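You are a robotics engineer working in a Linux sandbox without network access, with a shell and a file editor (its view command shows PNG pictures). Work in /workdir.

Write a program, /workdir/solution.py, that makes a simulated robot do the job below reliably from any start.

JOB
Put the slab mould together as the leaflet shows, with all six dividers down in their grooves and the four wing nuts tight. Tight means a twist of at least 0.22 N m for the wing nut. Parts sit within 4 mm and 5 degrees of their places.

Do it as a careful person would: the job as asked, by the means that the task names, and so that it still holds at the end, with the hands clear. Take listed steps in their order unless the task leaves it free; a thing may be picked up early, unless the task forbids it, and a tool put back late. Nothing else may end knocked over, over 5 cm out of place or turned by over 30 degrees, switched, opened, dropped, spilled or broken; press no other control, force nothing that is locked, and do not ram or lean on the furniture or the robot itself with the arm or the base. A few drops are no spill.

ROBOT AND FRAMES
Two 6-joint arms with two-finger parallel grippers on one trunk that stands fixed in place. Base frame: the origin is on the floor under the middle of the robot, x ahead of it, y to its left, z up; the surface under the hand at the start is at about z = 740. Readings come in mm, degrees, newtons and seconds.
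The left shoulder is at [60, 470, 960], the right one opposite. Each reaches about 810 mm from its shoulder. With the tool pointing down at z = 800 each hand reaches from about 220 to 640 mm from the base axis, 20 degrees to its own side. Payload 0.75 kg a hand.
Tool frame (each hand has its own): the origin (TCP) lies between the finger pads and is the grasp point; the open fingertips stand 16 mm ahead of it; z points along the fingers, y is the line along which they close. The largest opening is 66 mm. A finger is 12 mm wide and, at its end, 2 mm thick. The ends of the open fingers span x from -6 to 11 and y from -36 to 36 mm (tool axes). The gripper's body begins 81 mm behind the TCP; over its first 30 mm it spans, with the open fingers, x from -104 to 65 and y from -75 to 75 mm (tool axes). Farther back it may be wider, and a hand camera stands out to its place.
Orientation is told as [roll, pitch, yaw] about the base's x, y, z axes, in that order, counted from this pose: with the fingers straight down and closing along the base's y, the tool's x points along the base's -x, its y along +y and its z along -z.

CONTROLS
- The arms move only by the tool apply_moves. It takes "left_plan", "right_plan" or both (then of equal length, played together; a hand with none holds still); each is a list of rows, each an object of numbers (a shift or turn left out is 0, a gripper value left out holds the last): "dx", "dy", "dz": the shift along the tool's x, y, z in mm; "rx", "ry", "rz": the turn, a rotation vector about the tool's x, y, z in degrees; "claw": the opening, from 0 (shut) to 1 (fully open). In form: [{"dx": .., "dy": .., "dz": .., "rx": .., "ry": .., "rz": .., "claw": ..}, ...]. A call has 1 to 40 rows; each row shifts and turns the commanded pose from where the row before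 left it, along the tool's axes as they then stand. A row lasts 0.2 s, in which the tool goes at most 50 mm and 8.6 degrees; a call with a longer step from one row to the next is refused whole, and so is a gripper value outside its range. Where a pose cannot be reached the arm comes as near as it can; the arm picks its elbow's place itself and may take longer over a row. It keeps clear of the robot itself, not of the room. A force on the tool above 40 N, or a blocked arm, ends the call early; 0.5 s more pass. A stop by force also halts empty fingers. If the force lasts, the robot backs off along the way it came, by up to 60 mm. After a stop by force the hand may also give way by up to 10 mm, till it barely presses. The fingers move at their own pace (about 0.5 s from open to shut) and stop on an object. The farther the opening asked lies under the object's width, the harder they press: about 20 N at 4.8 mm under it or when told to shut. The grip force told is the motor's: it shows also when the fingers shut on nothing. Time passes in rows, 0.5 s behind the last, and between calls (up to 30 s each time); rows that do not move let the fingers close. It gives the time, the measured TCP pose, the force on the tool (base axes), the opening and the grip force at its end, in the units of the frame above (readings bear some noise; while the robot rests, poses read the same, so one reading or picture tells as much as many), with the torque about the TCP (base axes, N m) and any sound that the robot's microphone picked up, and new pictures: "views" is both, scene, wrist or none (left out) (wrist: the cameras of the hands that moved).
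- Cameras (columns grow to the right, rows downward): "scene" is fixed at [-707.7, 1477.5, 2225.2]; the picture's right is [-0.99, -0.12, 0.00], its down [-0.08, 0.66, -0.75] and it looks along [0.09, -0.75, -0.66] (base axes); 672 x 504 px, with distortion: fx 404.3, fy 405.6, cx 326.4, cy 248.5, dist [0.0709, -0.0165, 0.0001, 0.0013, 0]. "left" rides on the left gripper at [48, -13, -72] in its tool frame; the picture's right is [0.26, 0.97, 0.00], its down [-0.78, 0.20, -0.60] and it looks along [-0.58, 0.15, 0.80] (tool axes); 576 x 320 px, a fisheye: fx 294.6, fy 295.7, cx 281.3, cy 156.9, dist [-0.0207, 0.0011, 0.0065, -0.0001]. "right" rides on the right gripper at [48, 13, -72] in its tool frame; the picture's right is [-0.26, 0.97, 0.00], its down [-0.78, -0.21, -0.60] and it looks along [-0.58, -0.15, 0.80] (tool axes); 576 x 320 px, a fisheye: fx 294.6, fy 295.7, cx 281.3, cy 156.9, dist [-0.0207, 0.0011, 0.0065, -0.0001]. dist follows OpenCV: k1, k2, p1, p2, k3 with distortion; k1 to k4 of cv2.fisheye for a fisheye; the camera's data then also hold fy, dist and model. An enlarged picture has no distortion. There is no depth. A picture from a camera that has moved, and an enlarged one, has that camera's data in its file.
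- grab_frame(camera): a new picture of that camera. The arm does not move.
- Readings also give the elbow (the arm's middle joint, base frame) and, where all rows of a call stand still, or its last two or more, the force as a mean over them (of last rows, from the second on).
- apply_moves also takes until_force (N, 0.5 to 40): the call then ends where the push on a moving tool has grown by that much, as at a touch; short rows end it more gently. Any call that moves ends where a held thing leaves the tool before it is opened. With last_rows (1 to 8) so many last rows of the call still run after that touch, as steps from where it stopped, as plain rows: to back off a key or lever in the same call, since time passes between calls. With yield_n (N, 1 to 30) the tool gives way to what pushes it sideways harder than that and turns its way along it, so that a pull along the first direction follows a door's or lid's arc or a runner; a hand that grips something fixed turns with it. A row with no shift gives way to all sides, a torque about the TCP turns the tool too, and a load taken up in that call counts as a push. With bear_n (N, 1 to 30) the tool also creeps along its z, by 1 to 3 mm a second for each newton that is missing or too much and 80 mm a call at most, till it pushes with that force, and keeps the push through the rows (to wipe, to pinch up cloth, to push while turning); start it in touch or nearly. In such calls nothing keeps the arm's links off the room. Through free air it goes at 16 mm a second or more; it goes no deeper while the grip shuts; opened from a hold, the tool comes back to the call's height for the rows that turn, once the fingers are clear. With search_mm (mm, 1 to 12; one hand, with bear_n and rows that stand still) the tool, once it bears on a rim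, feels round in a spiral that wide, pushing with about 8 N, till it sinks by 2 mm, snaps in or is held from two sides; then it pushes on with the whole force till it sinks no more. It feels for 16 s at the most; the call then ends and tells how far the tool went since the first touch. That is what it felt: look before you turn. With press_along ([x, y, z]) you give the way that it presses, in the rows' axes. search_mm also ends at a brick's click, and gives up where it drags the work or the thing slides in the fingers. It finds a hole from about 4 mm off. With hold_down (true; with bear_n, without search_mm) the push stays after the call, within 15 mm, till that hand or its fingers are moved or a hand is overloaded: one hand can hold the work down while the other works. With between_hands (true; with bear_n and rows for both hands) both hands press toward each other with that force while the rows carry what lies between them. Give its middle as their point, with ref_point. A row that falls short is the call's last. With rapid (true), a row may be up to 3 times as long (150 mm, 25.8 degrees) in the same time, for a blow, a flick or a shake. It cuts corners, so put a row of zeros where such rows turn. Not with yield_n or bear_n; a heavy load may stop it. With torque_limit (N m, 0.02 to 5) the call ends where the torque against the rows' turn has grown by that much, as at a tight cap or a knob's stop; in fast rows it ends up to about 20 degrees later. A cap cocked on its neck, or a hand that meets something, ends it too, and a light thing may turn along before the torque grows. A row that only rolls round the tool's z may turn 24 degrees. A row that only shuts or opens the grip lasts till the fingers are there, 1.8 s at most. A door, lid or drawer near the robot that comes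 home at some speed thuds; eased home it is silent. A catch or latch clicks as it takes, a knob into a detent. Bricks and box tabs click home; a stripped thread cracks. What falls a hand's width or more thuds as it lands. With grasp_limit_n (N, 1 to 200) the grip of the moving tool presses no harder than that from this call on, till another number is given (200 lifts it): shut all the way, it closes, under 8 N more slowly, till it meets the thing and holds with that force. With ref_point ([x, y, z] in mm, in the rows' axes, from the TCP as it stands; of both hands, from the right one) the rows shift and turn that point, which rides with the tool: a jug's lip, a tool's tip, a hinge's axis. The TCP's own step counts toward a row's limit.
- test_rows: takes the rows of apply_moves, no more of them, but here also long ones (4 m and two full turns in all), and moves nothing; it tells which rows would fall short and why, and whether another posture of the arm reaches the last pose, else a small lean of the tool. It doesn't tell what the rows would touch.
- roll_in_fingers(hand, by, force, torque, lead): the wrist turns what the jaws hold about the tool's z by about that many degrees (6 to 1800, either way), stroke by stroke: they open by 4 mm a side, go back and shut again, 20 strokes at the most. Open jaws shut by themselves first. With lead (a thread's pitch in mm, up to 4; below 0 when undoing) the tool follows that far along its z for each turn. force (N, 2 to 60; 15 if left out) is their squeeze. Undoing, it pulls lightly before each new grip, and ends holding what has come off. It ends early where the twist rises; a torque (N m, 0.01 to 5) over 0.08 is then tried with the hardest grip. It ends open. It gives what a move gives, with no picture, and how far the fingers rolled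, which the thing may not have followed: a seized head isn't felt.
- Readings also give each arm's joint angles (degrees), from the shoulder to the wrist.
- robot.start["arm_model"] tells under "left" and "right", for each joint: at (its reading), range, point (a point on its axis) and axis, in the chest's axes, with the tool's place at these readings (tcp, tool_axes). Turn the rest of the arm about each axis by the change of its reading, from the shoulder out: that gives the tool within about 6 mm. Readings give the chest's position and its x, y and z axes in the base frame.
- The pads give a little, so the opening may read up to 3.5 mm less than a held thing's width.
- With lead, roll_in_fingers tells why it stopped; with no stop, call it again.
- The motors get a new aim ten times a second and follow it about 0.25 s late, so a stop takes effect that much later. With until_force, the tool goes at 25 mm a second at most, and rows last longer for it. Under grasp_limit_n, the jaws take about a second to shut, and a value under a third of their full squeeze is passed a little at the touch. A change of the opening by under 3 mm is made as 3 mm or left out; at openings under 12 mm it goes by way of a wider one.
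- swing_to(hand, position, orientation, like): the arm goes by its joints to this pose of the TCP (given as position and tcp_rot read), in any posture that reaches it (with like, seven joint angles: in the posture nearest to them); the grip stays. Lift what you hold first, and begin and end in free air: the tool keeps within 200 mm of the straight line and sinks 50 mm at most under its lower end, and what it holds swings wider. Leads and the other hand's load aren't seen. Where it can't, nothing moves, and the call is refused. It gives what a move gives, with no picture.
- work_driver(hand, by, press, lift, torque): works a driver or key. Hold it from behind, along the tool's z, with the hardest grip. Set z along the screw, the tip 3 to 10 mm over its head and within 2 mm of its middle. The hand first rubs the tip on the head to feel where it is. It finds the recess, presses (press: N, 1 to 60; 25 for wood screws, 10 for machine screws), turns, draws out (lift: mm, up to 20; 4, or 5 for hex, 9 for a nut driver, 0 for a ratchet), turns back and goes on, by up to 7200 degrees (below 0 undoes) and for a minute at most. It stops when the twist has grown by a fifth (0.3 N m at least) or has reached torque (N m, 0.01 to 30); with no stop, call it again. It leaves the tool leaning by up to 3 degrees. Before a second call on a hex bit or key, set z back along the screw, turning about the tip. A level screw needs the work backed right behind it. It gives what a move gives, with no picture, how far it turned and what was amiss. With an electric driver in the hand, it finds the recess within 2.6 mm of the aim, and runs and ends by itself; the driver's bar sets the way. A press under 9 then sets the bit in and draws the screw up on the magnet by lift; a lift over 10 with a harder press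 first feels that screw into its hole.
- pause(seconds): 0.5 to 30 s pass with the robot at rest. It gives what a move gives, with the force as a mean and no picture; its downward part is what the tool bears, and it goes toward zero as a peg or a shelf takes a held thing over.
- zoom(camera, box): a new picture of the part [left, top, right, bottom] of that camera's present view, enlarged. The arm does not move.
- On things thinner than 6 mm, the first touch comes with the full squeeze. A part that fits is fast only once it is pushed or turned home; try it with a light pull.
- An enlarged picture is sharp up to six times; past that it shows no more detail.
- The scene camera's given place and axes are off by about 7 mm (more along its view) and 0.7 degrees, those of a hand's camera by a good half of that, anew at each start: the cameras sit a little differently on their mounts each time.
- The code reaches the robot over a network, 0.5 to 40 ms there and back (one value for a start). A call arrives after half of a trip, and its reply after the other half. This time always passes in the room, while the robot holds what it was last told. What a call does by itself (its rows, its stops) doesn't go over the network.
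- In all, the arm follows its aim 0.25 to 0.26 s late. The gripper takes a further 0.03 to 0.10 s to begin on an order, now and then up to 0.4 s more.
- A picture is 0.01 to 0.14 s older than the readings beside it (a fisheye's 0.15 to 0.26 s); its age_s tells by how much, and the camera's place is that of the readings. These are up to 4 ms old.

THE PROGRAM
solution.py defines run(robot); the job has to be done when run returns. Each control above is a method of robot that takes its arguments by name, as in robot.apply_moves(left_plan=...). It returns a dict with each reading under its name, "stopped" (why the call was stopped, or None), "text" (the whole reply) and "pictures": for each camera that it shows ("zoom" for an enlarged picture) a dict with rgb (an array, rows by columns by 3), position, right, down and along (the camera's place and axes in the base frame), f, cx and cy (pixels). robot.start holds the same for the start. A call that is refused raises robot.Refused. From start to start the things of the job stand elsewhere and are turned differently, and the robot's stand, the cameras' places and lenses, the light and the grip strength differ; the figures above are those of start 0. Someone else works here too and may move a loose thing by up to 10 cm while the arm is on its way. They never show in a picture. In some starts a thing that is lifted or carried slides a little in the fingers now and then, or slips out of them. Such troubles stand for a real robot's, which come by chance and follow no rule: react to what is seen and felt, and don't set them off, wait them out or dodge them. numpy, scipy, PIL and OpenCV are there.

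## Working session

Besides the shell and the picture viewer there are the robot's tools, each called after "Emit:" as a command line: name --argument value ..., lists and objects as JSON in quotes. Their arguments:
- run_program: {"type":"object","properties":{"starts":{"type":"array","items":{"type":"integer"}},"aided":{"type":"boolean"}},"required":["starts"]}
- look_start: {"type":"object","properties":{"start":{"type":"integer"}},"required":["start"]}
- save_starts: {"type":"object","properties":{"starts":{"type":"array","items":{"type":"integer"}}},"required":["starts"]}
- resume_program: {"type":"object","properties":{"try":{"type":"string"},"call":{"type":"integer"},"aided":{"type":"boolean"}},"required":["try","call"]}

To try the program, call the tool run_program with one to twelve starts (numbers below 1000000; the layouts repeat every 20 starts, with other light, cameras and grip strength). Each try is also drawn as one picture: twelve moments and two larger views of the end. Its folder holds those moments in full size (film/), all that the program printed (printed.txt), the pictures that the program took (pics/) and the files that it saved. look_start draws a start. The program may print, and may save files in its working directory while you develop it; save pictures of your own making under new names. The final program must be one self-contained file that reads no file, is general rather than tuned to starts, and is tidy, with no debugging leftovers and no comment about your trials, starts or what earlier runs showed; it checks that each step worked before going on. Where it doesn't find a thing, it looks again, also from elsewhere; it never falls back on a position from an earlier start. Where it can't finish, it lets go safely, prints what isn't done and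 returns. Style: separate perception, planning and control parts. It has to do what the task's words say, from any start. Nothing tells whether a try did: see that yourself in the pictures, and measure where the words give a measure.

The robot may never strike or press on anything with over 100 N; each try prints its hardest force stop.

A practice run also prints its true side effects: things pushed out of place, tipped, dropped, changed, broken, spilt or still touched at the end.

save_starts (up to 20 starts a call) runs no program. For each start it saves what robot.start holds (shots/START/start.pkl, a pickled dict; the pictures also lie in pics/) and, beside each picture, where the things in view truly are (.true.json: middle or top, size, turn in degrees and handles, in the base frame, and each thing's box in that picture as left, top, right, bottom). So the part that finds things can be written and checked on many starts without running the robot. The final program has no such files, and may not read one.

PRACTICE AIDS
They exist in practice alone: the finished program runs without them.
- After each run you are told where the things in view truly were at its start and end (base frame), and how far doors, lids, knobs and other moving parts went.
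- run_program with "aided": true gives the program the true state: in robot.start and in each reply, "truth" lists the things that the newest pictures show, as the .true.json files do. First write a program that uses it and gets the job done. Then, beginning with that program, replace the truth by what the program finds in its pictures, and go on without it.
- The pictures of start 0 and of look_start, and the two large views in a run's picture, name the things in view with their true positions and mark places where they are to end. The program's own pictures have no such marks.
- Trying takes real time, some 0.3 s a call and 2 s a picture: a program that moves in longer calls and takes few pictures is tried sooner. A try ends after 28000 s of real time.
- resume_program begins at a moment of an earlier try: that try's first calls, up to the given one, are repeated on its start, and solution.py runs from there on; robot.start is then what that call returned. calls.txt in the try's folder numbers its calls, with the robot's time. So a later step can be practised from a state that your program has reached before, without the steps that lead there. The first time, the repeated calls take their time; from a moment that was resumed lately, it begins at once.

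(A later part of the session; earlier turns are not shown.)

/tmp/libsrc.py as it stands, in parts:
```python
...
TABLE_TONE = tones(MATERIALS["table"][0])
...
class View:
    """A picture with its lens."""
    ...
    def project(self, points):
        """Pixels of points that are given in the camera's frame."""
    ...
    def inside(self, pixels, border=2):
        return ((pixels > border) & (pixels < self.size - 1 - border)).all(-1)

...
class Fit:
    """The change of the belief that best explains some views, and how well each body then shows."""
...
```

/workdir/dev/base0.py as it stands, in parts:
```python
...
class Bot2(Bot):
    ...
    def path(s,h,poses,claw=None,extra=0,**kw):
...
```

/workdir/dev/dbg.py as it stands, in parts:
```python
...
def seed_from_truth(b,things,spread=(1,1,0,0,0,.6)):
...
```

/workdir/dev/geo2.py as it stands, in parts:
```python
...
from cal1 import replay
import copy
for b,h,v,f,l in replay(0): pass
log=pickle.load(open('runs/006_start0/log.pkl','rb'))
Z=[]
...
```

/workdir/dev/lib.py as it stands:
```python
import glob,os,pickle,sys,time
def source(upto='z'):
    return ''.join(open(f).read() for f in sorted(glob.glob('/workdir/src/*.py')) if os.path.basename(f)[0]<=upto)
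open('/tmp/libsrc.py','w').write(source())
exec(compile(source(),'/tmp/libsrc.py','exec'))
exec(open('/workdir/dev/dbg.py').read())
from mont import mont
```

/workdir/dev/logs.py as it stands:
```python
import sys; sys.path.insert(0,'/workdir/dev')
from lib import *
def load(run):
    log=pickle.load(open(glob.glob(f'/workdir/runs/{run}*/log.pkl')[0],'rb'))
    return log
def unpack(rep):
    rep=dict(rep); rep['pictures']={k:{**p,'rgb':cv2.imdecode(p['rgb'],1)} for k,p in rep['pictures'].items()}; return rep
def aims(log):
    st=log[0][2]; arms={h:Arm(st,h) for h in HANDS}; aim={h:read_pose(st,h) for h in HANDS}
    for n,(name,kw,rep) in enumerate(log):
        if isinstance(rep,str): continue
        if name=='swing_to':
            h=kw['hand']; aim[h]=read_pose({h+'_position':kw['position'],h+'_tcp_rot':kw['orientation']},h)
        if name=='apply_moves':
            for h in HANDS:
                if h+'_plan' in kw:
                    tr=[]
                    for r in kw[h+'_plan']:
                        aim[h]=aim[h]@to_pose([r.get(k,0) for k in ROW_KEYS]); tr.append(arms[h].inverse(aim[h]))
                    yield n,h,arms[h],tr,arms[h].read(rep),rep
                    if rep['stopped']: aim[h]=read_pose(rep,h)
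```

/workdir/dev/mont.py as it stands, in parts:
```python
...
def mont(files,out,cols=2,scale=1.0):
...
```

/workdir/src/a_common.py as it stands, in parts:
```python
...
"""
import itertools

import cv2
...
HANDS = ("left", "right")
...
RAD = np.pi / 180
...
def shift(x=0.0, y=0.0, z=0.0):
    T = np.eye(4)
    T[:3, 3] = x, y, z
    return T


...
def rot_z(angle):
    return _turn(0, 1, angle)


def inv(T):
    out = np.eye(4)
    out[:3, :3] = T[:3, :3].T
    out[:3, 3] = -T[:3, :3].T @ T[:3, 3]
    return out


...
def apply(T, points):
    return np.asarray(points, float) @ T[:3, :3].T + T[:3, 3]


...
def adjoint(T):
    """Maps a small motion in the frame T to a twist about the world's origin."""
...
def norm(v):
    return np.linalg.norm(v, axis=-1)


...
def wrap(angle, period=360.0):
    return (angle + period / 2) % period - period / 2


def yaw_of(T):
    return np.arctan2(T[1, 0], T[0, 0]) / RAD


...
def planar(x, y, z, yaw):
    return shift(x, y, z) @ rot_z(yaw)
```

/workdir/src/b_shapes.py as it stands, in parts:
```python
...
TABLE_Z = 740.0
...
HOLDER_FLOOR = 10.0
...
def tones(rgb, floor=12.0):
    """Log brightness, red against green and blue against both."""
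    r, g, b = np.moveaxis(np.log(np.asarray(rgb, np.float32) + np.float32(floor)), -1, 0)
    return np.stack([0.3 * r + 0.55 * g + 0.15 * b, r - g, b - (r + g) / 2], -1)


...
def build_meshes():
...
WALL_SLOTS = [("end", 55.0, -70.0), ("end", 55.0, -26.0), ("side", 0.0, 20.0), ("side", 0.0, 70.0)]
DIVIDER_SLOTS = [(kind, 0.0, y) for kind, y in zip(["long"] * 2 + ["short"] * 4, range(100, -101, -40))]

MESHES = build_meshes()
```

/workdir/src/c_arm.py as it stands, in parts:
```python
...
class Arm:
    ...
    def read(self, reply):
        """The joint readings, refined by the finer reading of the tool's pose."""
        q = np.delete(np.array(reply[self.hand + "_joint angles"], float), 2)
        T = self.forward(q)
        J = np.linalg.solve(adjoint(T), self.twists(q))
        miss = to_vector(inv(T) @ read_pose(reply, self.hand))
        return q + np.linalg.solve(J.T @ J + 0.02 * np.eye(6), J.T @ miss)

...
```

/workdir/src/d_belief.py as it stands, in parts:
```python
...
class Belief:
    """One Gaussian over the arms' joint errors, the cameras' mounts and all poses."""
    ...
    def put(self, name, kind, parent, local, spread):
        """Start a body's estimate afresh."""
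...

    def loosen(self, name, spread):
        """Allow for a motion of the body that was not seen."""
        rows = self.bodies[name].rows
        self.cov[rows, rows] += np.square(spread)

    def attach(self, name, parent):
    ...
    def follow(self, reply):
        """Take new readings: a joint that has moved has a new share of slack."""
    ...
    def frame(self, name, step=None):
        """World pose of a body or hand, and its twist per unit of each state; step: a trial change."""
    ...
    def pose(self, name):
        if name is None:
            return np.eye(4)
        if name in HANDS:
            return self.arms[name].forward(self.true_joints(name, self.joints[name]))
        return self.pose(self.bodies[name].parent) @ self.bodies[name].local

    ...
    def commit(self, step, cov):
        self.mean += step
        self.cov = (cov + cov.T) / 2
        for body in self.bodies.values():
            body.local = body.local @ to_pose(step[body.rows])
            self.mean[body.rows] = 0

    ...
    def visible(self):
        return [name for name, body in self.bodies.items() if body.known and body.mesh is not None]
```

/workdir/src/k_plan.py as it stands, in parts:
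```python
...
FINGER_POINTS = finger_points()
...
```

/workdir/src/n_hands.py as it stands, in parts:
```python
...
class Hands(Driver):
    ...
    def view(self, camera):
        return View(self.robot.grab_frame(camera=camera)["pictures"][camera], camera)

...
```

Emit:
run_program --starts '[10,11,12,13,14,15,16,17,18,19]' --aided true

```text
start 10: the program ran to its end; ended at 27 s after 19 calls; force stops 0; side effects: none; picture: runs/013_start10/film.png
truly, at the start (base frame, mm): slab mould base middle [503.0, 84.0, 780.0], turned -92.0 degrees; mould side middle [432.0, 447.0, 775.0], turned 6.0 degrees; mould end middle [496.0, 358.0, 775.0], turned 6.0 degrees; long divider middle [501.0, -139.0, 775.0], turned -6.0 degrees; mould side middle [437.0, 398.0, 775.0], turned 6.0 degrees; mould end middle [501.0, 314.0, 775.0], turned 6.0 degrees; long divider middle [497.0, -179.0, 775.0], turned -6.0 degrees; short divider middle [493.0, -219.0, 775.0], turned -6.0 degrees; short divider middle [489.0, -259.0, 775.0], turned -6.0 degrees; short divider middle [485.0, -299.0, 775.0], turned -6.0 degrees; short divider middle [481.0, -338.0, 775.0], turned -6.0 degrees; wing nut middle [374.0, 347.0, 762.0], turned 6.0 degrees; wing nut middle [375.0, 288.0, 758.0], turned 125.0 degrees; wing nut middle [317.0, 341.0, 762.0], turned 6.0 degrees; wing nut middle [322.0, 294.0, 762.0], turned 6.0 degrees; divider holder middle [491.0, -239.0, 752.0], turned -96.0 degrees
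truly, at the end (base frame, mm): slab mould base middle [503.0, 84.0, 780.0], turned -92.0 degrees; mould side middle [432.0, 447.0, 775.0], turned 6.0 degrees; mould end middle [496.0, 358.0, 775.0], turned 6.0 degrees; long divider middle [501.0, -139.0, 775.0], turned -6.0 degrees; mould side middle [437.0, 398.0, 775.0], turned 6.0 degrees; mould end middle [501.0, 314.0, 775.0], turned 6.0 degrees; long divider middle [497.0, -179.0, 775.0], turned -6.0 degrees; short divider middle [493.0, -219.0, 775.0], turned -6.0 degrees; short divider middle [489.0, -259.0, 775.0], turned -6.0 degrees; short divider middle [485.0, -299.0, 775.0], turned -6.0 degrees; short divider middle [481.0, -338.0, 775.0], turned -6.0 degrees; wing nut middle [374.0, 347.0, 762.0], turned 6.0 degrees; wing nut middle [375.0, 288.0, 758.0], turned 125.0 degrees; wing nut middle [317.0, 341.0, 762.0], turned 6.0 degrees; wing nut middle [322.0, 294.0, 762.0], turned 6.0 degrees; wall holder middle [439.0, 378.0, 752.0], turned -84.0 degrees

start 11: the program ran to its end; ended at 28 s after 19 calls; force stops 0; side effects: none; picture: runs/013_start11/film.png
truly, at the start (base frame, mm): slab mould base middle [476.0, 212.0, 780.0], turned -88.0 degrees; mould side middle [460.0, 590.0, 775.0], turned 0.0 degrees; mould end middle [515.0, 494.0, 775.0], turned 0.0 degrees; long divider middle [462.0, 5.0, 775.0], turned 1.0 degrees; mould side middle [460.0, 540.0, 775.0], turned 0.0 degrees; mould end middle [515.0, 450.0, 775.0], turned 0.0 degrees; long divider middle [463.0, -35.0, 775.0], turned 1.0 degrees; short divider middle [463.0, -75.0, 775.0], turned 1.0 degrees; short divider middle [464.0, -115.0, 775.0], turned 1.0 degrees; short divider middle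 [465.0, -155.0, 775.0], turned 1.0 degrees; short divider middle [465.0, -195.0, 775.0], turned 1.0 degrees; wing nut middle [392.0, 496.0, 762.0], turned 0.0 degrees; wing nut middle [392.0, 449.0, 762.0], turned 0.0 degrees; wing nut middle [308.0, 474.0, 758.0], turned 88.0 degrees; wing nut middle [342.0, 415.0, 749.0], turned 148.0 degrees; divider holder middle [464.0, -95.0, 752.0], turned -89.0 degrees
truly, at the end (base frame, mm): slab mould base middle [476.0, 212.0, 780.0], turned -88.0 degrees; mould side middle [460.0, 590.0, 775.0], turned 0.0 degrees; mould end middle [515.0, 494.0, 775.0], turned 0.0 degrees; long divider middle [462.0, 5.0, 775.0], turned 1.0 degrees; mould side middle [460.0, 540.0, 775.0], turned 0.0 degrees; mould end middle [515.0, 450.0, 775.0], turned 0.0 degrees; long divider middle [463.0, -35.0, 775.0], turned 1.0 degrees; short divider middle [463.0, -75.0, 775.0], turned 1.0 degrees; short divider middle [464.0, -115.0, 775.0], turned 1.0 degrees; short divider middle [465.0, -155.0, 775.0], turned 1.0 degrees; short divider middle [465.0, -195.0, 775.0], turned 1.0 degrees; wing nut middle [392.0, 496.0, 762.0], turned 0.0 degrees; wing nut middle [392.0, 449.0, 762.0], turned 0.0 degrees; wing nut middle [308.0, 474.0, 758.0], turned 88.0 degrees; wing nut middle [342.0, 415.0, 749.0], turned 148.0 degrees; wall holder middle [460.0, 520.0, 752.0], turned -90.0 degrees

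start 12: the program ran to its end; ended at 28 s after 19 calls; force stops 0; side effects: none; picture: runs/013_start12/film.png
truly, at the start (base frame, mm): slab mould base middle [489.0, 130.0, 780.0], turned -85.0 degrees; mould side middle [467.0, 490.0, 775.0], turned -4.0 degrees; mould end middle [515.0, 390.0, 775.0], turned -4.0 degrees; long divider middle [480.0, -90.0, 775.0], turned 3.0 degrees; mould side middle [463.0, 440.0, 775.0], turned -4.0 degrees; mould end middle [512.0, 346.0, 775.0], turned -4.0 degrees; long divider middle [482.0, -130.0, 775.0], turned 3.0 degrees; short divider middle [484.0, -170.0, 775.0], turned 3.0 degrees; short divider middle [486.0, -210.0, 775.0], turned 3.0 degrees; short divider middle [488.0, -250.0, 775.0], turned 3.0 degrees; short divider middle [490.0, -290.0, 775.0], turned 3.0 degrees; wing nut middle [392.0, 401.0, 762.0], turned -4.0 degrees; wing nut middle [337.0, 397.0, 758.0], turned 176.0 degrees; wing nut middle [463.0, 524.0, 751.0], turned -3.0 degrees; wing nut middle [312.0, 326.0, 749.0], turned 149.0 degrees; divider holder middle [485.0, -190.0, 752.0], turned -87.0 degrees
truly, at the end (base frame, mm): slab mould base middle [489.0, 130.0, 780.0], turned -85.0 degrees; mould side middle [467.0, 490.0, 775.0], turned -4.0 degrees; mould end middle [515.0, 390.0, 775.0], turned -4.0 degrees; long divider middle [480.0, -90.0, 775.0], turned 3.0 degrees; mould side middle [463.0, 440.0, 775.0], turned -4.0 degrees; mould end middle [512.0, 346.0, 775.0], turned -4.0 degrees; long divider middle [482.0, -130.0, 775.0], turned 3.0 degrees; short divider middle [484.0, -170.0, 775.0], turned 3.0 degrees; short divider middle [486.0, -210.0, 775.0], turned 3.0 degrees; short divider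 middle [488.0, -250.0, 775.0], turned 3.0 degrees; short divider middle [490.0, -290.0, 775.0], turned 3.0 degrees; wing nut middle [392.0, 401.0, 762.0], turned -4.0 degrees; wing nut middle [337.0, 397.0, 758.0], turned 176.0 degrees; wing nut middle [463.0, 524.0, 751.0], turned -3.0 degrees; wing nut middle [312.0, 326.0, 749.0], turned 149.0 degrees; wall holder middle [462.0, 420.0, 752.0], turned -94.0 degrees

start 13: the program ran to its end; ended at 27 s after 19 calls; force stops 0; side effects: none; picture: runs/013_start13/film.png
truly, at the start (base frame, mm): slab mould base middle [506.0, 34.0, 780.0], turned -86.0 degrees; mould side middle [463.0, 418.0, 775.0], turned -7.0 degrees; mould end middle [506.0, 316.0, 775.0], turned -7.0 degrees; long divider middle [439.0, -192.0, 775.0], turned -11.0 degrees; mould side middle [457.0, 368.0, 775.0], turned -7.0 degrees; mould end middle [501.0, 272.0, 775.0], turned -7.0 degrees; long divider middle [431.0, -231.0, 775.0], turned -11.0 degrees; short divider middle [424.0, -271.0, 775.0], turned -11.0 degrees; short divider middle [416.0, -310.0, 775.0], turned -11.0 degrees; short divider middle [409.0, -349.0, 775.0], turned -11.0 degrees; short divider middle [402.0, -389.0, 775.0], turned -11.0 degrees; wing nut middle [384.0, 333.0, 762.0], turned -7.0 degrees; wing nut middle [379.0, 286.0, 762.0], turned -7.0 degrees; wing nut middle [328.0, 340.0, 762.0], turned -7.0 degrees; wing nut middle [280.0, 267.0, 749.0], turned 54.0 degrees; divider holder middle [420.0, -290.0, 752.0], turned -101.0 degrees
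truly, at the end (base frame, mm): slab mould base middle [506.0, 34.0, 780.0], turned -86.0 degrees; mould side middle [463.0, 418.0, 775.0], turned -7.0 degrees; mould end middle [506.0, 316.0, 775.0], turned -7.0 degrees; long divider middle [439.0, -192.0, 775.0], turned -11.0 degrees; mould side middle [457.0, 368.0, 775.0], turned -7.0 degrees; mould end middle [501.0, 272.0, 775.0], turned -7.0 degrees; long divider middle [431.0, -231.0, 775.0], turned -11.0 degrees; short divider middle [424.0, -271.0, 775.0], turned -11.0 degrees; short divider middle [416.0, -310.0, 775.0], turned -11.0 degrees; short divider middle [409.0, -349.0, 775.0], turned -11.0 degrees; short divider middle [402.0, -389.0, 775.0], turned -11.0 degrees; wing nut middle [384.0, 333.0, 762.0], turned -7.0 degrees; wing nut middle [379.0, 286.0, 762.0], turned -7.0 degrees; wing nut middle [328.0, 340.0, 762.0], turned -7.0 degrees; wing nut middle [280.0, 267.0, 749.0], turned 54.0 degrees; wall holder middle [455.0, 348.0, 752.0], turned -97.0 degrees

start 14: the program ran to its end; ended at 28 s after 19 calls; force stops 0; side effects: none; picture: runs/013_start14/film.png
truly, at the start (base frame, mm): slab mould base middle [476.0, 55.0, 780.0], turned -87.0 degrees; mould side middle [441.0, 452.0, 775.0], turned -4.0 degrees; mould end middle [489.0, 353.0, 775.0], turned -4.0 degrees; long divider middle [455.0, -145.0, 775.0], turned 0.0 degrees; mould side middle [437.0, 402.0, 775.0], turned -4.0 degrees; mould end middle [486.0, 309.0, 775.0], turned -4.0 degrees; long divider middle [455.0, -185.0, 775.0], turned 0.0 degrees; short divider middle [455.0, -225.0, 775.0], turned 0.0 degrees; short divider middle [455.0, -265.0, 775.0], turned 0.0 degrees; short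 divider middle [455.0, -305.0, 775.0], turned 0.0 degrees; short divider middle [455.0, -345.0, 775.0], turned 0.0 degrees; wing nut middle [366.0, 363.0, 762.0], turned -4.0 degrees; wing nut middle [363.0, 316.0, 762.0], turned -4.0 degrees; wing nut middle [460.0, 256.0, 748.0], turned 9.0 degrees; wing nut middle [314.0, 308.0, 758.0], turned -60.0 degrees; divider holder middle [455.0, -245.0, 752.0], turned -90.0 degrees
truly, at the end (base frame, mm): slab mould base middle [476.0, 55.0, 780.0], turned -87.0 degrees; mould side middle [441.0, 452.0, 775.0], turned -4.0 degrees; mould end middle [489.0, 353.0, 775.0], turned -4.0 degrees; long divider middle [455.0, -145.0, 775.0], turned 0.0 degrees; mould side middle [437.0, 402.0, 775.0], turned -4.0 degrees; mould end middle [486.0, 309.0, 775.0], turned -4.0 degrees; long divider middle [455.0, -185.0, 775.0], turned 0.0 degrees; short divider middle [455.0, -225.0, 775.0], turned 0.0 degrees; short divider middle [455.0, -265.0, 775.0], turned 0.0 degrees; short divider middle [455.0, -305.0, 775.0], turned 0.0 degrees; short divider middle [455.0, -345.0, 775.0], turned 0.0 degrees; wing nut middle [366.0, 363.0, 762.0], turned -4.0 degrees; wing nut middle [363.0, 316.0, 762.0], turned -4.0 degrees; wing nut middle [460.0, 256.0, 748.0], turned 9.0 degrees; wing nut middle [314.0, 308.0, 758.0], turned -60.0 degrees; wall holder middle [436.0, 383.0, 752.0], turned -94.0 degrees

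start 15: the program ran to its end; ended at 28 s after 19 calls; force stops 0; side effects: none; picture: runs/013_start15/film.png
truly, at the start (base frame, mm): slab mould base middle [524.0, 61.0, 780.0], turned 91.0 degrees; mould side middle [516.0, 464.0, 775.0], turned -7.0 degrees; mould end middle [559.0, 362.0, 775.0], turned -7.0 degrees; long divider middle [488.0, -148.0, 775.0], turned -6.0 degrees; mould side middle [510.0, 414.0, 775.0], turned -7.0 degrees; mould end middle [554.0, 318.0, 775.0], turned -7.0 degrees; long divider middle [484.0, -188.0, 775.0], turned -6.0 degrees; short divider middle [480.0, -228.0, 775.0], turned -6.0 degrees; short divider middle [476.0, -268.0, 775.0], turned -6.0 degrees; short divider middle [472.0, -307.0, 775.0], turned -6.0 degrees; short divider middle [468.0, -347.0, 775.0], turned -6.0 degrees; wing nut middle [437.0, 379.0, 762.0], turned -7.0 degrees; wing nut middle [431.0, 332.0, 762.0], turned -7.0 degrees; wing nut middle [380.0, 386.0, 762.0], turned -7.0 degrees; wing nut middle [375.0, 339.0, 762.0], turned -7.0 degrees; divider holder middle [478.0, -248.0, 752.0], turned -96.0 degrees
truly, at the end (base frame, mm): slab mould base middle [524.0, 61.0, 780.0], turned 91.0 degrees; mould side middle [516.0, 464.0, 775.0], turned -7.0 degrees; mould end middle [559.0, 362.0, 775.0], turned -7.0 degrees; long divider middle [488.0, -148.0, 775.0], turned -6.0 degrees; mould side middle [510.0, 414.0, 775.0], turned -7.0 degrees; mould end middle [554.0, 318.0, 775.0], turned -7.0 degrees; long divider middle [484.0, -188.0, 775.0], turned -6.0 degrees; short divider middle [480.0, -228.0, 775.0], turned -6.0 degrees; short divider middle [476.0, -268.0, 775.0], turned -6.0 degrees; short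 divider middle [472.0, -307.0, 775.0], turned -6.0 degrees; short divider middle [468.0, -347.0, 775.0], turned -6.0 degrees; wing nut middle [437.0, 379.0, 762.0], turned -7.0 degrees; wing nut middle [431.0, 332.0, 762.0], turned -7.0 degrees; wing nut middle [380.0, 386.0, 762.0], turned -7.0 degrees; wing nut middle [375.0, 339.0, 762.0], turned -7.0 degrees; wall holder middle [507.0, 394.0, 752.0], turned -97.0 degrees

start 16: the program ran to its end; ended at 27 s after 19 calls; force stops 0; side effects: none; picture: runs/013_start16/film.png
truly, at the start (base frame, mm): slab mould base middle [473.0, 64.0, 780.0], turned 88.0 degrees; mould side middle [449.0, 466.0, 775.0], turned 3.0 degrees; mould end middle [509.0, 373.0, 775.0], turned 3.0 degrees; long divider middle [424.0, -153.0, 775.0], turned 7.0 degrees; mould side middle [452.0, 416.0, 775.0], turned 3.0 degrees; mould end middle [511.0, 329.0, 775.0], turned 3.0 degrees; long divider middle [429.0, -192.0, 775.0], turned 7.0 degrees; short divider middle [433.0, -232.0, 775.0], turned 7.0 degrees; short divider middle [438.0, -272.0, 775.0], turned 7.0 degrees; short divider middle [443.0, -312.0, 775.0], turned 7.0 degrees; short divider middle [447.0, -351.0, 775.0], turned 7.0 degrees; wing nut middle [386.0, 368.0, 762.0], turned 3.0 degrees; wing nut middle [358.0, 303.0, 758.0], turned -56.0 degrees; wing nut middle [329.0, 365.0, 762.0], turned 3.0 degrees; wing nut middle [301.0, 319.0, 758.0], turned -92.0 degrees; divider holder middle [436.0, -252.0, 752.0], turned -83.0 degrees
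truly, at the end (base frame, mm): slab mould base middle [473.0, 64.0, 780.0], turned 88.0 degrees; mould side middle [449.0, 466.0, 775.0], turned 3.0 degrees; mould end middle [509.0, 373.0, 775.0], turned 3.0 degrees; long divider middle [424.0, -153.0, 775.0], turned 7.0 degrees; mould side middle [452.0, 416.0, 775.0], turned 3.0 degrees; mould end middle [511.0, 329.0, 775.0], turned 3.0 degrees; long divider middle [429.0, -192.0, 775.0], turned 7.0 degrees; short divider middle [433.0, -232.0, 775.0], turned 7.0 degrees; short divider middle [438.0, -272.0, 775.0], turned 7.0 degrees; short divider middle [443.0, -312.0, 775.0], turned 7.0 degrees; short divider middle [447.0, -351.0, 775.0], turned 7.0 degrees; wing nut middle [386.0, 368.0, 762.0], turned 3.0 degrees; wing nut middle [358.0, 303.0, 758.0], turned -56.0 degrees; wing nut middle [329.0, 365.0, 762.0], turned 3.0 degrees; wing nut middle [301.0, 319.0, 758.0], turned -92.0 degrees; wall holder middle [453.0, 396.0, 752.0], turned -87.0 degrees

start 17: the program ran to its end; ended at 27 s after 19 calls; force stops 0; side effects: none; picture: runs/013_start17/film.png
truly, at the start (base frame, mm): slab mould base middle [483.0, 61.0, 780.0], turned -96.0 degrees; mould side middle [451.0, 464.0, 775.0], turned 4.0 degrees; mould end middle [513.0, 372.0, 775.0], turned 4.0 degrees; long divider middle [455.0, -145.0, 775.0], turned 0.0 degrees; mould side middle [455.0, 414.0, 775.0], turned 4.0 degrees; mould end middle [516.0, 328.0, 775.0], turned 4.0 degrees; long divider middle [455.0, -185.0, 775.0], turned 0.0 degrees; short divider middle [455.0, -225.0, 775.0], turned 0.0 degrees; short divider middle [455.0, -265.0, 775.0], turned 0.0 degrees; short divider middle [455.0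, -305.0, 775.0], turned 0.0 degrees; short divider middle [455.0, -345.0, 775.0], turned 0.0 degrees; wing nut middle [390.0, 366.0, 762.0], turned 4.0 degrees; wing nut middle [393.0, 319.0, 762.0], turned 4.0 degrees; wing nut middle [333.0, 362.0, 762.0], turned 4.0 degrees; wing nut middle [312.0, 303.0, 758.0], turned 51.0 degrees; divider holder middle [455.0, -245.0, 752.0], turned -90.0 degrees
truly, at the end (base frame, mm): slab mould base middle [483.0, 61.0, 780.0], turned -96.0 degrees; mould side middle [451.0, 464.0, 775.0], turned 4.0 degrees; mould end middle [513.0, 372.0, 775.0], turned 4.0 degrees; long divider middle [455.0, -145.0, 775.0], turned 0.0 degrees; mould side middle [455.0, 414.0, 775.0], turned 4.0 degrees; mould end middle [516.0, 328.0, 775.0], turned 4.0 degrees; long divider middle [455.0, -185.0, 775.0], turned 0.0 degrees; short divider middle [455.0, -225.0, 775.0], turned 0.0 degrees; short divider middle [455.0, -265.0, 775.0], turned 0.0 degrees; short divider middle [455.0, -305.0, 775.0], turned 0.0 degrees; short divider middle [455.0, -345.0, 775.0], turned 0.0 degrees; wing nut middle [390.0, 366.0, 762.0], turned 4.0 degrees; wing nut middle [393.0, 319.0, 762.0], turned 4.0 degrees; wing nut middle [333.0, 362.0, 762.0], turned 4.0 degrees; wing nut middle [312.0, 303.0, 758.0], turned 51.0 degrees; wall holder middle [456.0, 394.0, 752.0], turned -86.0 degrees

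start 18: the program ran to its end; ended at 28 s after 19 calls; force stops 0; side effects: none; picture: runs/013_start18/film.png
truly, at the start (base frame, mm): slab mould base middle [552.0, 31.0, 780.0], turned -94.0 degrees; mould side middle [482.0, 407.0, 775.0], turned 10.0 degrees; mould end middle [553.0, 323.0, 775.0], turned 10.0 degrees; long divider middle [519.0, -187.0, 775.0], turned 2.0 degrees; mould side middle [491.0, 358.0, 775.0], turned 10.0 degrees; mould end middle [561.0, 280.0, 775.0], turned 10.0 degrees; long divider middle [521.0, -227.0, 775.0], turned 2.0 degrees; short divider middle [522.0, -267.0, 775.0], turned 2.0 degrees; short divider middle [523.0, -307.0, 775.0], turned 2.0 degrees; short divider middle [525.0, -347.0, 775.0], turned 2.0 degrees; short divider middle [526.0, -387.0, 775.0], turned 2.0 degrees; wing nut middle [440.0, 256.0, 762.0], turned 10.0 degrees; wing nut middle [376.0, 292.0, 762.0], turned 10.0 degrees; wing nut middle [365.0, 228.0, 758.0], turned -125.0 degrees; wall holder middle [494.0, 338.0, 752.0], turned -80.0 degrees; divider holder middle [523.0, -287.0, 752.0], turned -88.0 degrees
truly, at the end (base frame, mm): slab mould base middle [552.0, 31.0, 780.0], turned -94.0 degrees; mould side middle [482.0, 407.0, 775.0], turned 10.0 degrees; mould end middle [553.0, 323.0, 775.0], turned 10.0 degrees; long divider middle [519.0, -187.0, 775.0], turned 2.0 degrees; mould side middle [491.0, 358.0, 775.0], turned 10.0 degrees; mould end middle [561.0, 280.0, 775.0], turned 10.0 degrees; long divider middle [521.0, -227.0, 775.0], turned 2.0 degrees; short divider middle [522.0, -267.0, 775.0], turned 2.0 degrees; short divider middle [523.0, -307.0, 775.0], turned 2.0 degrees; short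 divider middle [525.0, -347.0, 775.0], turned 2.0 degrees; short divider middle [526.0, -387.0, 775.0], turned 2.0 degrees; wing nut middle [432.0, 303.0, 762.0], turned 10.0 degrees; wing nut middle [376.0, 292.0, 762.0], turned 10.0 degrees; wing nut middle [365.0, 228.0, 758.0], turned -125.0 degrees; wall holder middle [494.0, 338.0, 752.0], turned -80.0 degrees; divider holder middle [523.0, -287.0, 752.0], turned -88.0 degrees

start 19: the program ran to its end; ended at 27 s after 19 calls; force stops 0; side effects: none; picture: runs/013_start19/film.png
truly, at the start (base frame, mm): slab mould base middle [494.0, 18.0, 780.0], turned -97.0 degrees; mould side middle [448.0, 421.0, 775.0], turned 0.0 degrees; mould end middle [502.0, 324.0, 775.0], turned 0.0 degrees; long divider middle [486.0, -204.0, 775.0], turned -2.0 degrees; mould side middle [448.0, 371.0, 775.0], turned 0.0 degrees; mould end middle [502.0, 280.0, 775.0], turned 0.0 degrees; long divider middle [484.0, -244.0, 775.0], turned -2.0 degrees; short divider middle [482.0, -284.0, 775.0], turned -2.0 degrees; short divider middle [480.0, -324.0, 775.0], turned -2.0 degrees; short divider middle [479.0, -364.0, 775.0], turned -2.0 degrees; short divider middle [477.0, -404.0, 775.0], turned -2.0 degrees; wing nut middle [379.0, 327.0, 762.0], turned 0.0 degrees; wing nut middle [379.0, 280.0, 762.0], turned 0.0 degrees; wing nut middle [322.0, 327.0, 762.0], turned 0.0 degrees; wing nut middle [322.0, 280.0, 762.0], turned 0.0 degrees; divider holder middle [481.0, -304.0, 752.0], turned -92.0 degrees
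truly, at the end (base frame, mm): slab mould base middle [494.0, 18.0, 780.0], turned -97.0 degrees; mould side middle [448.0, 421.0, 775.0], turned 0.0 degrees; mould end middle [502.0, 324.0, 775.0], turned 0.0 degrees; long divider middle [486.0, -204.0, 775.0], turned -2.0 degrees; mould side middle [448.0, 371.0, 775.0], turned 0.0 degrees; mould end middle [502.0, 280.0, 775.0], turned 0.0 degrees; long divider middle [484.0, -244.0, 775.0], turned -2.0 degrees; short divider middle [482.0, -284.0, 775.0], turned -2.0 degrees; short divider middle [480.0, -324.0, 775.0], turned -2.0 degrees; short divider middle [479.0, -364.0, 775.0], turned -2.0 degrees; short divider middle [477.0, -404.0, 775.0], turned -2.0 degrees; wing nut middle [379.0, 327.0, 762.0], turned 0.0 degrees; wing nut middle [322.0, 327.0, 762.0], turned 0.0 degrees; wing nut middle [322.0, 280.0, 762.0], turned 0.0 degrees; wall holder middle [447.0, 351.0, 752.0], turned -90.0 degrees; divider holder middle [481.0, -304.0, 752.0], turned -92.0 degrees
```

```bash
cd /workdir; cat >> dev/logs.py <<'E'
def survey(s):
    log=pickle.load(open(f'/workdir/runs/{"012" if s<10 else "013"}_start{s}/log.pkl','rb'))
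    th={}
    for n,kw,r in log:
        for t in r.get('truth',[]): th[(t['name'],tuple(t['centre']))]=t
    return unpack(log[0][2]),[(kw['camera'],unpack(r)) for n,kw,r in log if n=='grab_frame'],list(th.values())
E
cat > /tmp/a.py <<'E'
import sys; sys.path.insert(0,'/workdir/dev')
from logs import *
ims=[]
for s in (1,4,12,18):
    st,P,th=survey(s)
    ims+=[P[i][1]['pictures'][P[i][0]]['rgb'][...,::-1] for i in (0,1,2,4)]
mont(ims,'/tmp/m.png',4,.75)
print([ (s,sum(t['name']=='wing nut' for t in survey(s)[2])) for s in range(20)]); print(th[0])
E
python3 /tmp/a.py
```

```text
[(0, 4), (1, 4), (2, 4), (3, 4), (4, 4), (5, 4), (6, 4), (7, 4), (8, 4), (9, 4), (10, 4), (11, 4), (12, 4), (13, 4), (14, 4), (15, 4), (16, 4), (17, 4), (18, 4), (19, 4)]
{'name': 'slab mould base', 'centre': [552.0, 31.0, 780.0], 'size': [320.0, 226.0, 80.0], 'yaw': -94.0, 'tilt': 0, 'foot_top_z': [740.0, 820.0]}
```

View /tmp/m.png

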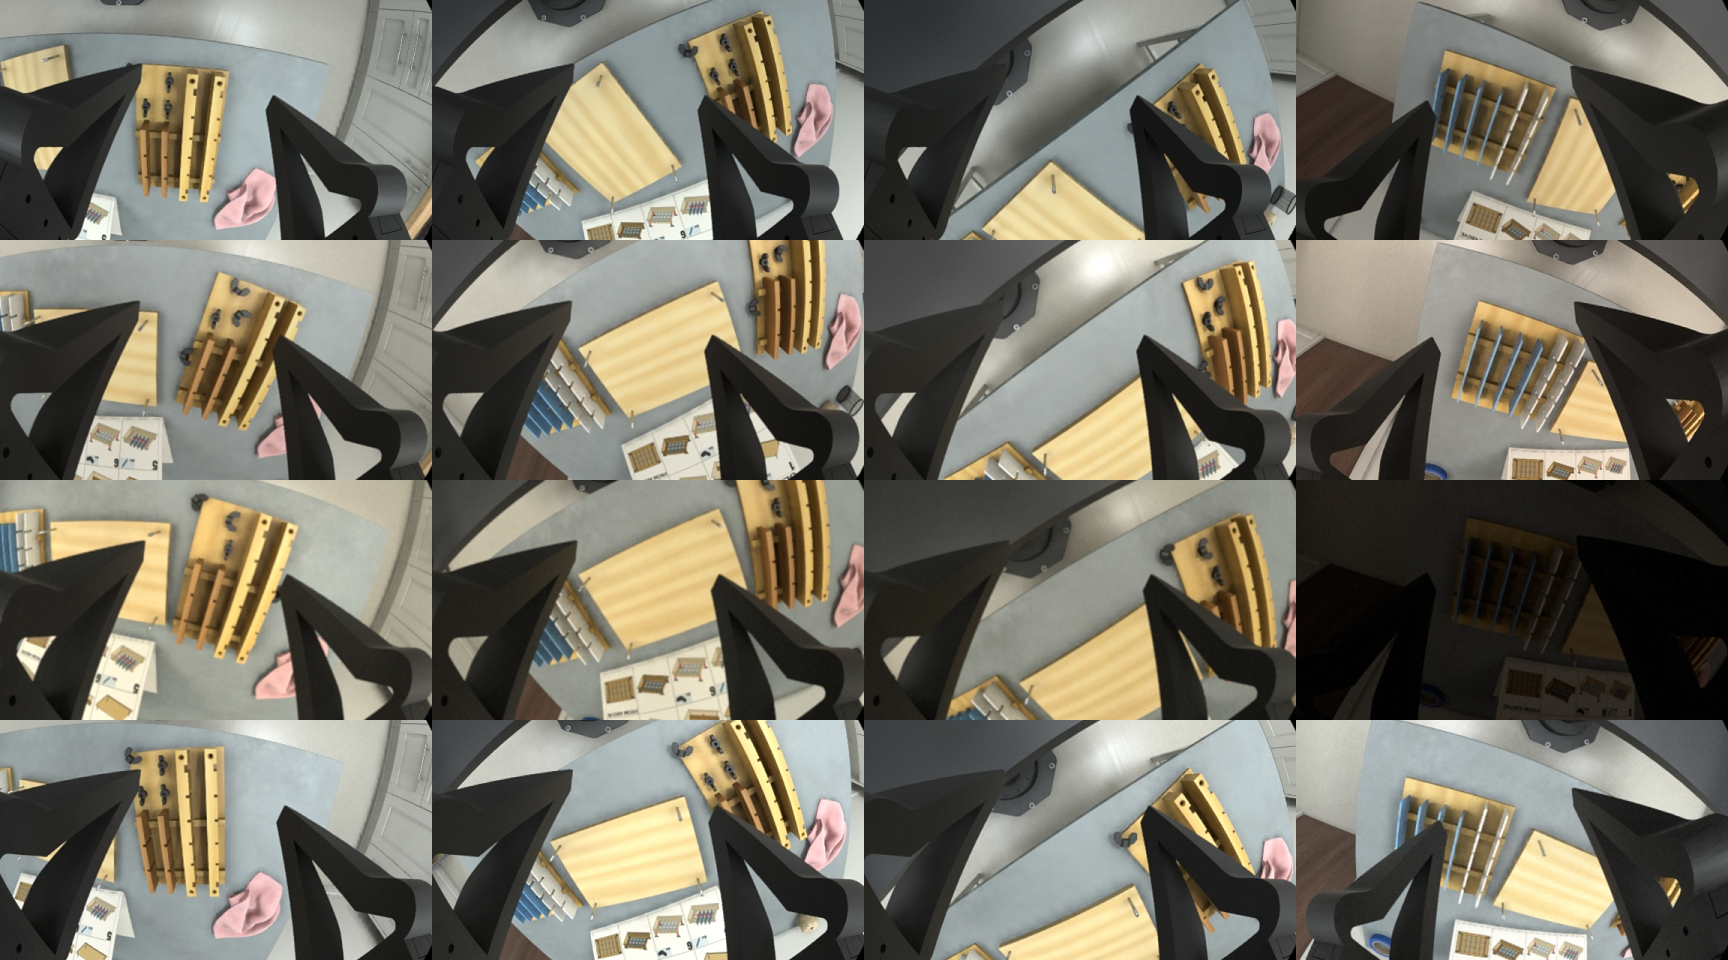

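```bash
cd /workdir; python3 - <<'E'
s=open('src/d_belief.py').read()
s=s.replace('''    def loosen(self, name, spread):
        """Allow for a motion of the body that was not seen."""
        rows = self.bodies[name].rows
        self.cov[rows, rows] += np.square(spread)
''','''    def put_as_seen(self, name, kind, T, camera, spread):
        """Start the estimate of a thing on a level surface that shares the error of the camera that saw it."""
        self.put(name, kind, None, T, np.zeros(6))
        eye, twist = self.frame(camera)
        ray = (T - eye)[:3, 3]
        moved = twist[:3] + np.cross(twist[3:].T, T[:3, 3]).T
        moved -= np.outer(ray, moved[2] / ray[2])
        change = np.eye(len(self.mean))
        change[self.bodies[name].rows] = np.r_[T[:3, :3].T @ moved, np.outer(T[2, :3], twist[5] / RAD)]
        self.cov = change @ self.cov @ change.T
        self.loosen(name, spread)

    def loosen(self, name, spread, about=(0, 0, 0)):
        """Allow for an unseen motion of the body, in its own axes, that turns it about one of its points."""
        rows = self.bodies[name].rows
        root = np.linalg.solve(adjoint(np.eye(4)), adjoint(shift(*about))) * spread
        self.cov[np.ix_(rows, rows)] += root @ root.T

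    def forget(self, name):
        self.bodies[name].known = False
        for child in self.children(name):
            self.forget(child)

    def children(self, name):
        return [other for other, body in self.bodies.items() if body.parent == name and body.known]

    def copy(self):
        """A belief of its own, to try an idea on."""
        twin = copy.copy(self)
        twin.mean, twin.cov, twin.joints, twin.gap = self.mean.copy(), self.cov.copy(), {**self.joints}, {**self.gap}
        twin.bodies = {name: copy.copy(body) for name, body in self.bodies.items()}
        return twin

    def adopt(self, twin):
        vars(self).update(vars(twin))
''')
open('src/d_belief.py','w').write(s)
s=open('src/a_common.py').read()
s=s.replace("import itertools\n","import copy\nimport itertools\n")
open('src/a_common.py','w').write(s)
s=open('src/b_shapes.py').read()
s=s.replace('''MESHES = build_meshes()''','''SLOTS = {"base": [], "wall holder": WALL_SLOTS, "divider holder": DIVIDER_SLOTS}

MESHES = build_meshes()''')
open('src/b_shapes.py','w').write(s)
E
cat > src/f_find.py <<'E'
# ----------------------------------------------------------------------------
# Perception: finding things whose place is not known
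# ----------------------------------------------------------------------------

WORK_LOW, WORK_HIGH = np.array([120.0, -700.0]), np.array([900.0, 900.0])


def ramp(value, zero, one):
    return np.clip((value - zero) / (one - zero), 0, 1)


def finger_mask(belief, view):
    """True where the camera's own fingers fill the picture."""
    hand, mask = view.camera.split()[0], np.zeros(view.rgb.shape[:2], np.uint8)
    back = inv(belief.bodies[view.camera].local)
    for sign in (-1, 1):
        points = np.r_[FINGER_POINTS, [(x, y, -70) for x in (-30, 0, 30) for y in (5, 45)]]
        pixels = view.project(apply(back, (points + (0, belief.gap[hand] / 2, 0)) * (1, sign, 1)))
        cv2.fillConvexPoly(mask, cv2.convexHull(np.clip(pixels, -9999, 9999).astype(np.int32)), 1)
    return cv2.dilate(mask, np.ones((9, 9), np.uint8)) > 0


class Plan:
    """A view redrawn as seen from straight above, its tones counted from the table's. Rows run along x."""

    def __init__(self, belief, view, height, pitch):
        self.pitch = pitch
        x, y = np.meshgrid(*(np.arange(a, b, pitch) for a, b in zip(WORK_LOW, WORK_HIGH)), indexing="ij")
        self.points = np.stack([x, y, np.full_like(x, height)], -1)
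        local = apply(inv(belief.pose(view.camera)), self.points)
        pixels = view.project(local)
        hidden = view.read(pixels, finger_mask(belief, view).astype(np.float32)) > 0.1
        self.valid = view.inside(pixels) & (local[..., 2] > 0.45 * norm(local)) & ~hidden
        self.tones = view.read(pixels, cv2.GaussianBlur(view.tones, (0, 0), max(pitch / 4, 0.6)))
        self.tones -= self.table_tone(self.tones[self.valid & (x > 330) & (x < 720) & (np.abs(y - 130) < 560)])

    @staticmethod
    def table_tone(samples):
        """The commonest tone that is about grey."""
        samples = samples[(np.abs(samples[:, 2] - 0.05) < 0.25) & (np.abs(samples[:, 1] + 0.05) < 0.2)][::7]
        if len(samples) < 20:
            return TABLE_TONE
        trials = samples[::len(samples) // 100 + 1]
        near = norm((samples - trials[:, None]) / (0.25, 0.06, 0.06)) < 1
        return np.median(samples[near[near.sum(1).argmax()]], 0)

    def wood(self):
        return ramp(self.tones[..., 2], -0.16, -0.34) * ramp(self.tones[..., 1], 0.04, 0.12)

    def blue(self):
        return ramp(self.tones[..., 2], 0.07, 0.18)


def board_candidates(plan, kind, count):
    """The likeliest poses, up to a half turn, of the base or a holder: wood inside an outline and none around."""
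    half = MESHES[kind].high[:2]
    wood, blue = plan.wood(), plan.blue()
    inner = np.maximum(wood, blue) if kind == "divider holder" else wood - blue
    inner, outer = (np.float32(np.where(plan.valid, image, unseen)) for image, unseen in ((inner, 0.55), (wood, 0.4)))
    span = np.arange(-42, 43) * plan.pitch
    grid = np.stack(np.meshgrid(span, span, indexing="ij"), -1)
    yaws, scores = np.arange(0, 180, 4), []
    for yaw in yaws:
        beyond = (np.abs(grid @ rot_z(yaw)[:2, :2]) - half).max(-1)
        masks = [np.float32(mask / mask.sum()) for mask in (beyond < 0, (beyond < 0) & (beyond > -22),
                                                            (beyond > 3) & (beyond < 22))]
        scores.append(cv2.filter2D(inner, -1, masks[0] + masks[1]) - cv2.filter2D(outer, -1, 1.4 * masks[2]))
    best, turn = np.max(scores, 0), np.argmax(scores, 0)
    peaks = np.argwhere((best == ndimage.maximum_filter(best, 13)) & (best > 0.85))
    peaks = sorted(map(tuple, peaks), key=lambda peak: -best[peak])[:count]
    return [planar(*plan.points[peak][:2], TABLE_Z, yaws[turn[peak]]) for peak in peaks]


def family(belief, name):
    """A body and all that rides with it."""
    return [name] + [member for child in belief.children(name) for member in family(belief, child)]


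def showing(fit, names):
    """How many edge points of these bodies are in view, and the share of them that is found."""
    counts = np.array([fit.seen.get(name, (0, 0.0)) for name in names])
    return counts[:, 0].sum(), counts[:, 0] @ counts[:, 1] / max(counts[:, 0].sum(), 1)


def find_board(belief, view, kind):
    """Search a view for the base or a holder with its contents, and take it into the belief if it is there."""
    plan, trials = Plan(belief, view, TABLE_Z + 16, 5.0), []
    others = [belief.pose(name) for name in SLOTS if name != kind and name in belief.visible()]
    for T in board_candidates(plan, kind, 3):
        if any(norm((T - other)[:2, 3]) < 150 for other in others):
            continue
        for turn in (0,) if kind == "base" else (0, 180):
            twin = belief.copy()
            if kind in belief.bodies and kind == "base":
                turn = 180 * round(wrap(yaw_of(belief.pose(kind)) - yaw_of(T)) / 180)
            if kind not in belief.bodies:
                twin.put(kind, kind, None, T, np.zeros(6))
                for index, (part, x, y) in enumerate(SLOTS[kind]):
                    twin.put(f"{part} #{index}", part, kind, shift(x, y, HOLDER_FLOOR), (0.7, 0.5, 0, 0.6, 0, 0.25))
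            twin.put_as_seen(kind, kind, T @ rot_z(turn), view.camera, (9, 9, 0, 0, 0, 3))
            fit = Fit(twin, [view], tries=150)
            count, share = showing(fit, family(twin, kind))
            if DEBUG: print('   ',kind,T[:2,3],yaw_of(T)+turn,count,round(share,2),round(fit.surprise,1))
            if count > 50 and share > 0.55:
                trials.append((share - 0.002 * fit.surprise, fit))
    if trials:
        fit = max(trials, key=lambda trial: trial[0])[1]
        fit.commit()
        belief.adopt(fit.belief)
    return bool(trials)
E
cat > /tmp/a.py <<'E'
import sys; sys.path.insert(0,'/workdir/dev')
import lib; from logs import *
lib.DEBUG=len(sys.argv)>1
for s in ([int(a) for a in sys.argv[1:]] or range(20)):
    st,P,th=survey(s); B=Belief(st); t0=time.time(); out=[]
    for h in HANDS: Fit(B,[View(st['pictures'][h],h)],[h+' finger+',h+' finger-']).commit()
    for i,kinds in ((1,['base']),(0,['wall holder']),(2,[]),(3,[]),(5,[]),(4,['divider holder']),(6,[])):
        h,r=P[i]; B.follow(r); v=View(r['pictures'][h],h)
        for k in kinds: out.append(find_board(B,v,k))
        if not kinds:
            f=Fit(B,[v],tries=200); f.commit(); out.append(round(showing(f,B.visible())[1],2))
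    B2=Belief(st); seed_from_truth(B2,th)
    print(s,round(time.time()-t0,1),*out,*[np.r_[(B.pose(k)-B2.pose(k))[:2,3],wrap(yaw_of(B.pose(k))-yaw_of(B2.pose(k)),180 if k=='base' else 360)].round(1) for k in SLOTS if k in B.bodies],flush=True)
E
python3 /tmp/a.py 1 12
```

```text
Traceback (most recent call last):
  File "/tmp/a.py", line 8, in <module>
    h,r=P[i]; B.follow(r); v=View(r['pictures'][h],h)
              ~~~~~~~~^^^
  File "/tmp/libsrc.py", line 554, in follow
    q = self.arms[hand].read(reply)
  File "/tmp/libsrc.py", line 391, in read
    q = np.delete(np.array(reply[self.hand + "_joint angles"], float), 2)
                           ~~~~~^^^^^^^^^^^^^^^^^^^^^^^^^^^^^
KeyError: 'left_joint angles'
```

```bash
cd /workdir; python3 - <<'E'
s=open('dev/logs.py').read()
s=s.replace("[(kw['camera'],unpack(r)) for n,kw,r in log if n=='grab_frame']","[(kw['camera'],{**log[i-1][2],**unpack(r)}) for i,(n,kw,r) in enumerate(log) if n=='grab_frame']")
open('dev/logs.py','w').write(s)
E
python3 /tmp/a.py 1 12
```

```text
    base [555.  10.] 8.0 138.0 0.74 2.3
    base [560. 360.] 4.0 154.0 0.46 6.9
    base [660. 365.] 4.0 94.0 0.29 2.2
    wall holder [540. 390.] 0.0 424.0 0.79 8.8
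    wall holder [540. 390.] 180.0 366.0 0.42 50.9
    wall holder [485. 325.] 92.0 382.0 0.26 38.6
    wall holder [485. 325.] 272.0 270.0 0.28 50.3
    wall holder [600. 330.] 92.0 380.0 0.26 21.6
    wall holder [600. 330.] 272.0 341.0 0.24 24.6
    divider holder [ 520. -260.] 4.0 385.0 0.74 12.1
    divider holder [ 520. -260.] 184.0 336.0 0.62 17.2
    divider holder [ 515. -195.] 4.0 326.0 0.57 32.6
    divider holder [ 515. -195.] 184.0 344.0 0.3 49.5
1 3.3 True True 0.87 0.77 0.88 True 0.86 [-5.4 -1.6 -0.2] [-2.9  0.3  0. ] [-6.1 -1.7 -0. ]
    base [520. 170.] 92.0 121.0 0.64 9.2
    base [525. 120.] 92.0 189.0 0.43 10.4
    base [560. 505.] 0.0 147.0 0.47 14.5
    wall holder [465. 385.] 172.0 434.0 0.26 29.9
    wall holder [465. 385.] 352.0 450.0 0.72 19.6
    wall holder [505. 315.] 80.0 404.0 0.21 43.3
    wall holder [505. 315.] 260.0 377.0 0.16 22.5
    divider holder [ 480. -200.] 0.0 391.0 0.81 17.9
    divider holder [ 480. -200.] 180.0 390.0 0.55 29.8
    divider holder [ 480. -255.] 0.0 368.0 0.6 32.2
    divider holder [ 480. -255.] 180.0 359.0 0.5 20.8
    divider holder [ 480. -125.] 0.0 347.0 0.41 13.6
    divider holder [ 480. -125.] 180.0 397.0 0.42 12.8
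12 3.2 True True 0.84 0.71 0.87 True 0.81 [ 1.3 -5.6 -0.6] [ 2.2 -5.5 -0.3] [-0.1 -6.7 -0.4]
```

```bash
cd /workdir; python3 /tmp/a.py
```

```text
0 2.8 True True 0.82 0.79 0.89 True 0.83 [2.5 2.6 0.1] [ 2.3  2.8 -0.3] [ 2.3  1.8 -0.2]
1 3.3 True True 0.87 0.77 0.88 True 0.86 [-5.4 -1.6 -0.2] [-2.9  0.3  0. ] [-6.1 -1.7 -0. ]
2 3.0 True True 0.85 0.72 0.91 True 0.82 [-0.1 -4.4 -1.1] [ 4.  -3.  -0.6] [-3.9 -4.2 -0.9]
3 3.0 False True 0.93 0.7 0.98 True 0.79 [ 2.2 -6.7 -0.4] [-2.8 -6.2 -0.7]
4 3.0 True True 0.93 0.77 0.86 True 0.89 [ 1.8 -1.4  0. ] [ 3.1  0.5 -0.5] [-0.6 -1.2 -0.7]
5 2.9 True True 0.92 0.68 0.88 True 0.82 [-4.4  2.   0.5] [-5.8  2.2  0.7] [-2.   2.2  0.7]
6 2.7 True True 0.86 0.7 0.85 True 0.8 [-2.8 -2.2 -0.1] [-4.6 -1.6  0.1] [-1.2 -2.9  0.1]
7 3.2 True True 0.84 0.82 0.9 True 0.84 [-1.  -3.7 -0.5] [ 0.5 -2.8 -1. ] [-4.3 -3.2 -0.2]
8 3.2 True True 0.82 0.76 0.92 True 0.81 [ 0.2 -0.1  0.5] [ 0.4  0.4 -0. ] [ 1.2 -0.6  0.4]
9 3.2 True True 0.86 0.7 0.91 True 0.81 [-2.4 -1.7 -0.6] [-1.  -1.  -0.5] [-4.9 -2.1 -0.1]
10 2.5 True True 0.8 0.81 0.94 False 0.92 [ 4.2 -0.   0.3] [ 1.8 -0.1  0.2]
11 2.9 True True 0.86 0.75 0.88 True 0.82 [-6.6  0.1  0.4] [-6.6  1.2 -0. ] [-6.1  0.2 -0. ]
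12 3.2 True True 0.84 0.71 0.87 True 0.81 [ 1.3 -5.6 -0.6] [ 2.2 -5.5 -0.3] [-0.1 -6.7 -0.4]
13 2.9 True True 0.81 0.78 0.9 True 0.74 [-2.   3.3  0.2] [-4.8  3.5  0.6] [0.3 2.4 0.7]
14 2.8 True True 0.78 0.71 0.83 True 0.73 [-2.6  3.  -0. ] [-2.7  3.2 -0. ] [-1.9  3.9  0.3]
15 2.8 True True 0.9 0.71 0.89 False 0.88 [ 2.4 -7.  -1. ] [ 7.6 -5.  -1. ]
16 3.1 True True 0.83 0.71 0.92 True 0.76 [-5.9 -2.5 -0. ] [-4.9 -2.2 -0.6] [-8.7 -3.1 -0.5]
17 3.1 True True 0.86 0.71 0.89 True 0.86 [-7.7 -3.  -0.6] [-3.4 -1.4 -1.1] [-11.   -2.9  -0.6]
18 3.0 True True 0.85 0.84 0.83 True 0.89 [ 1.7 -5.5 -1. ] [ 3.1 -4.2 -0.1] [-1.5 -5.  -0.6]
19 2.9 False True 0.77 0.8 0.99 False 0.85 [-11.1  -3.2  -0. ]
```

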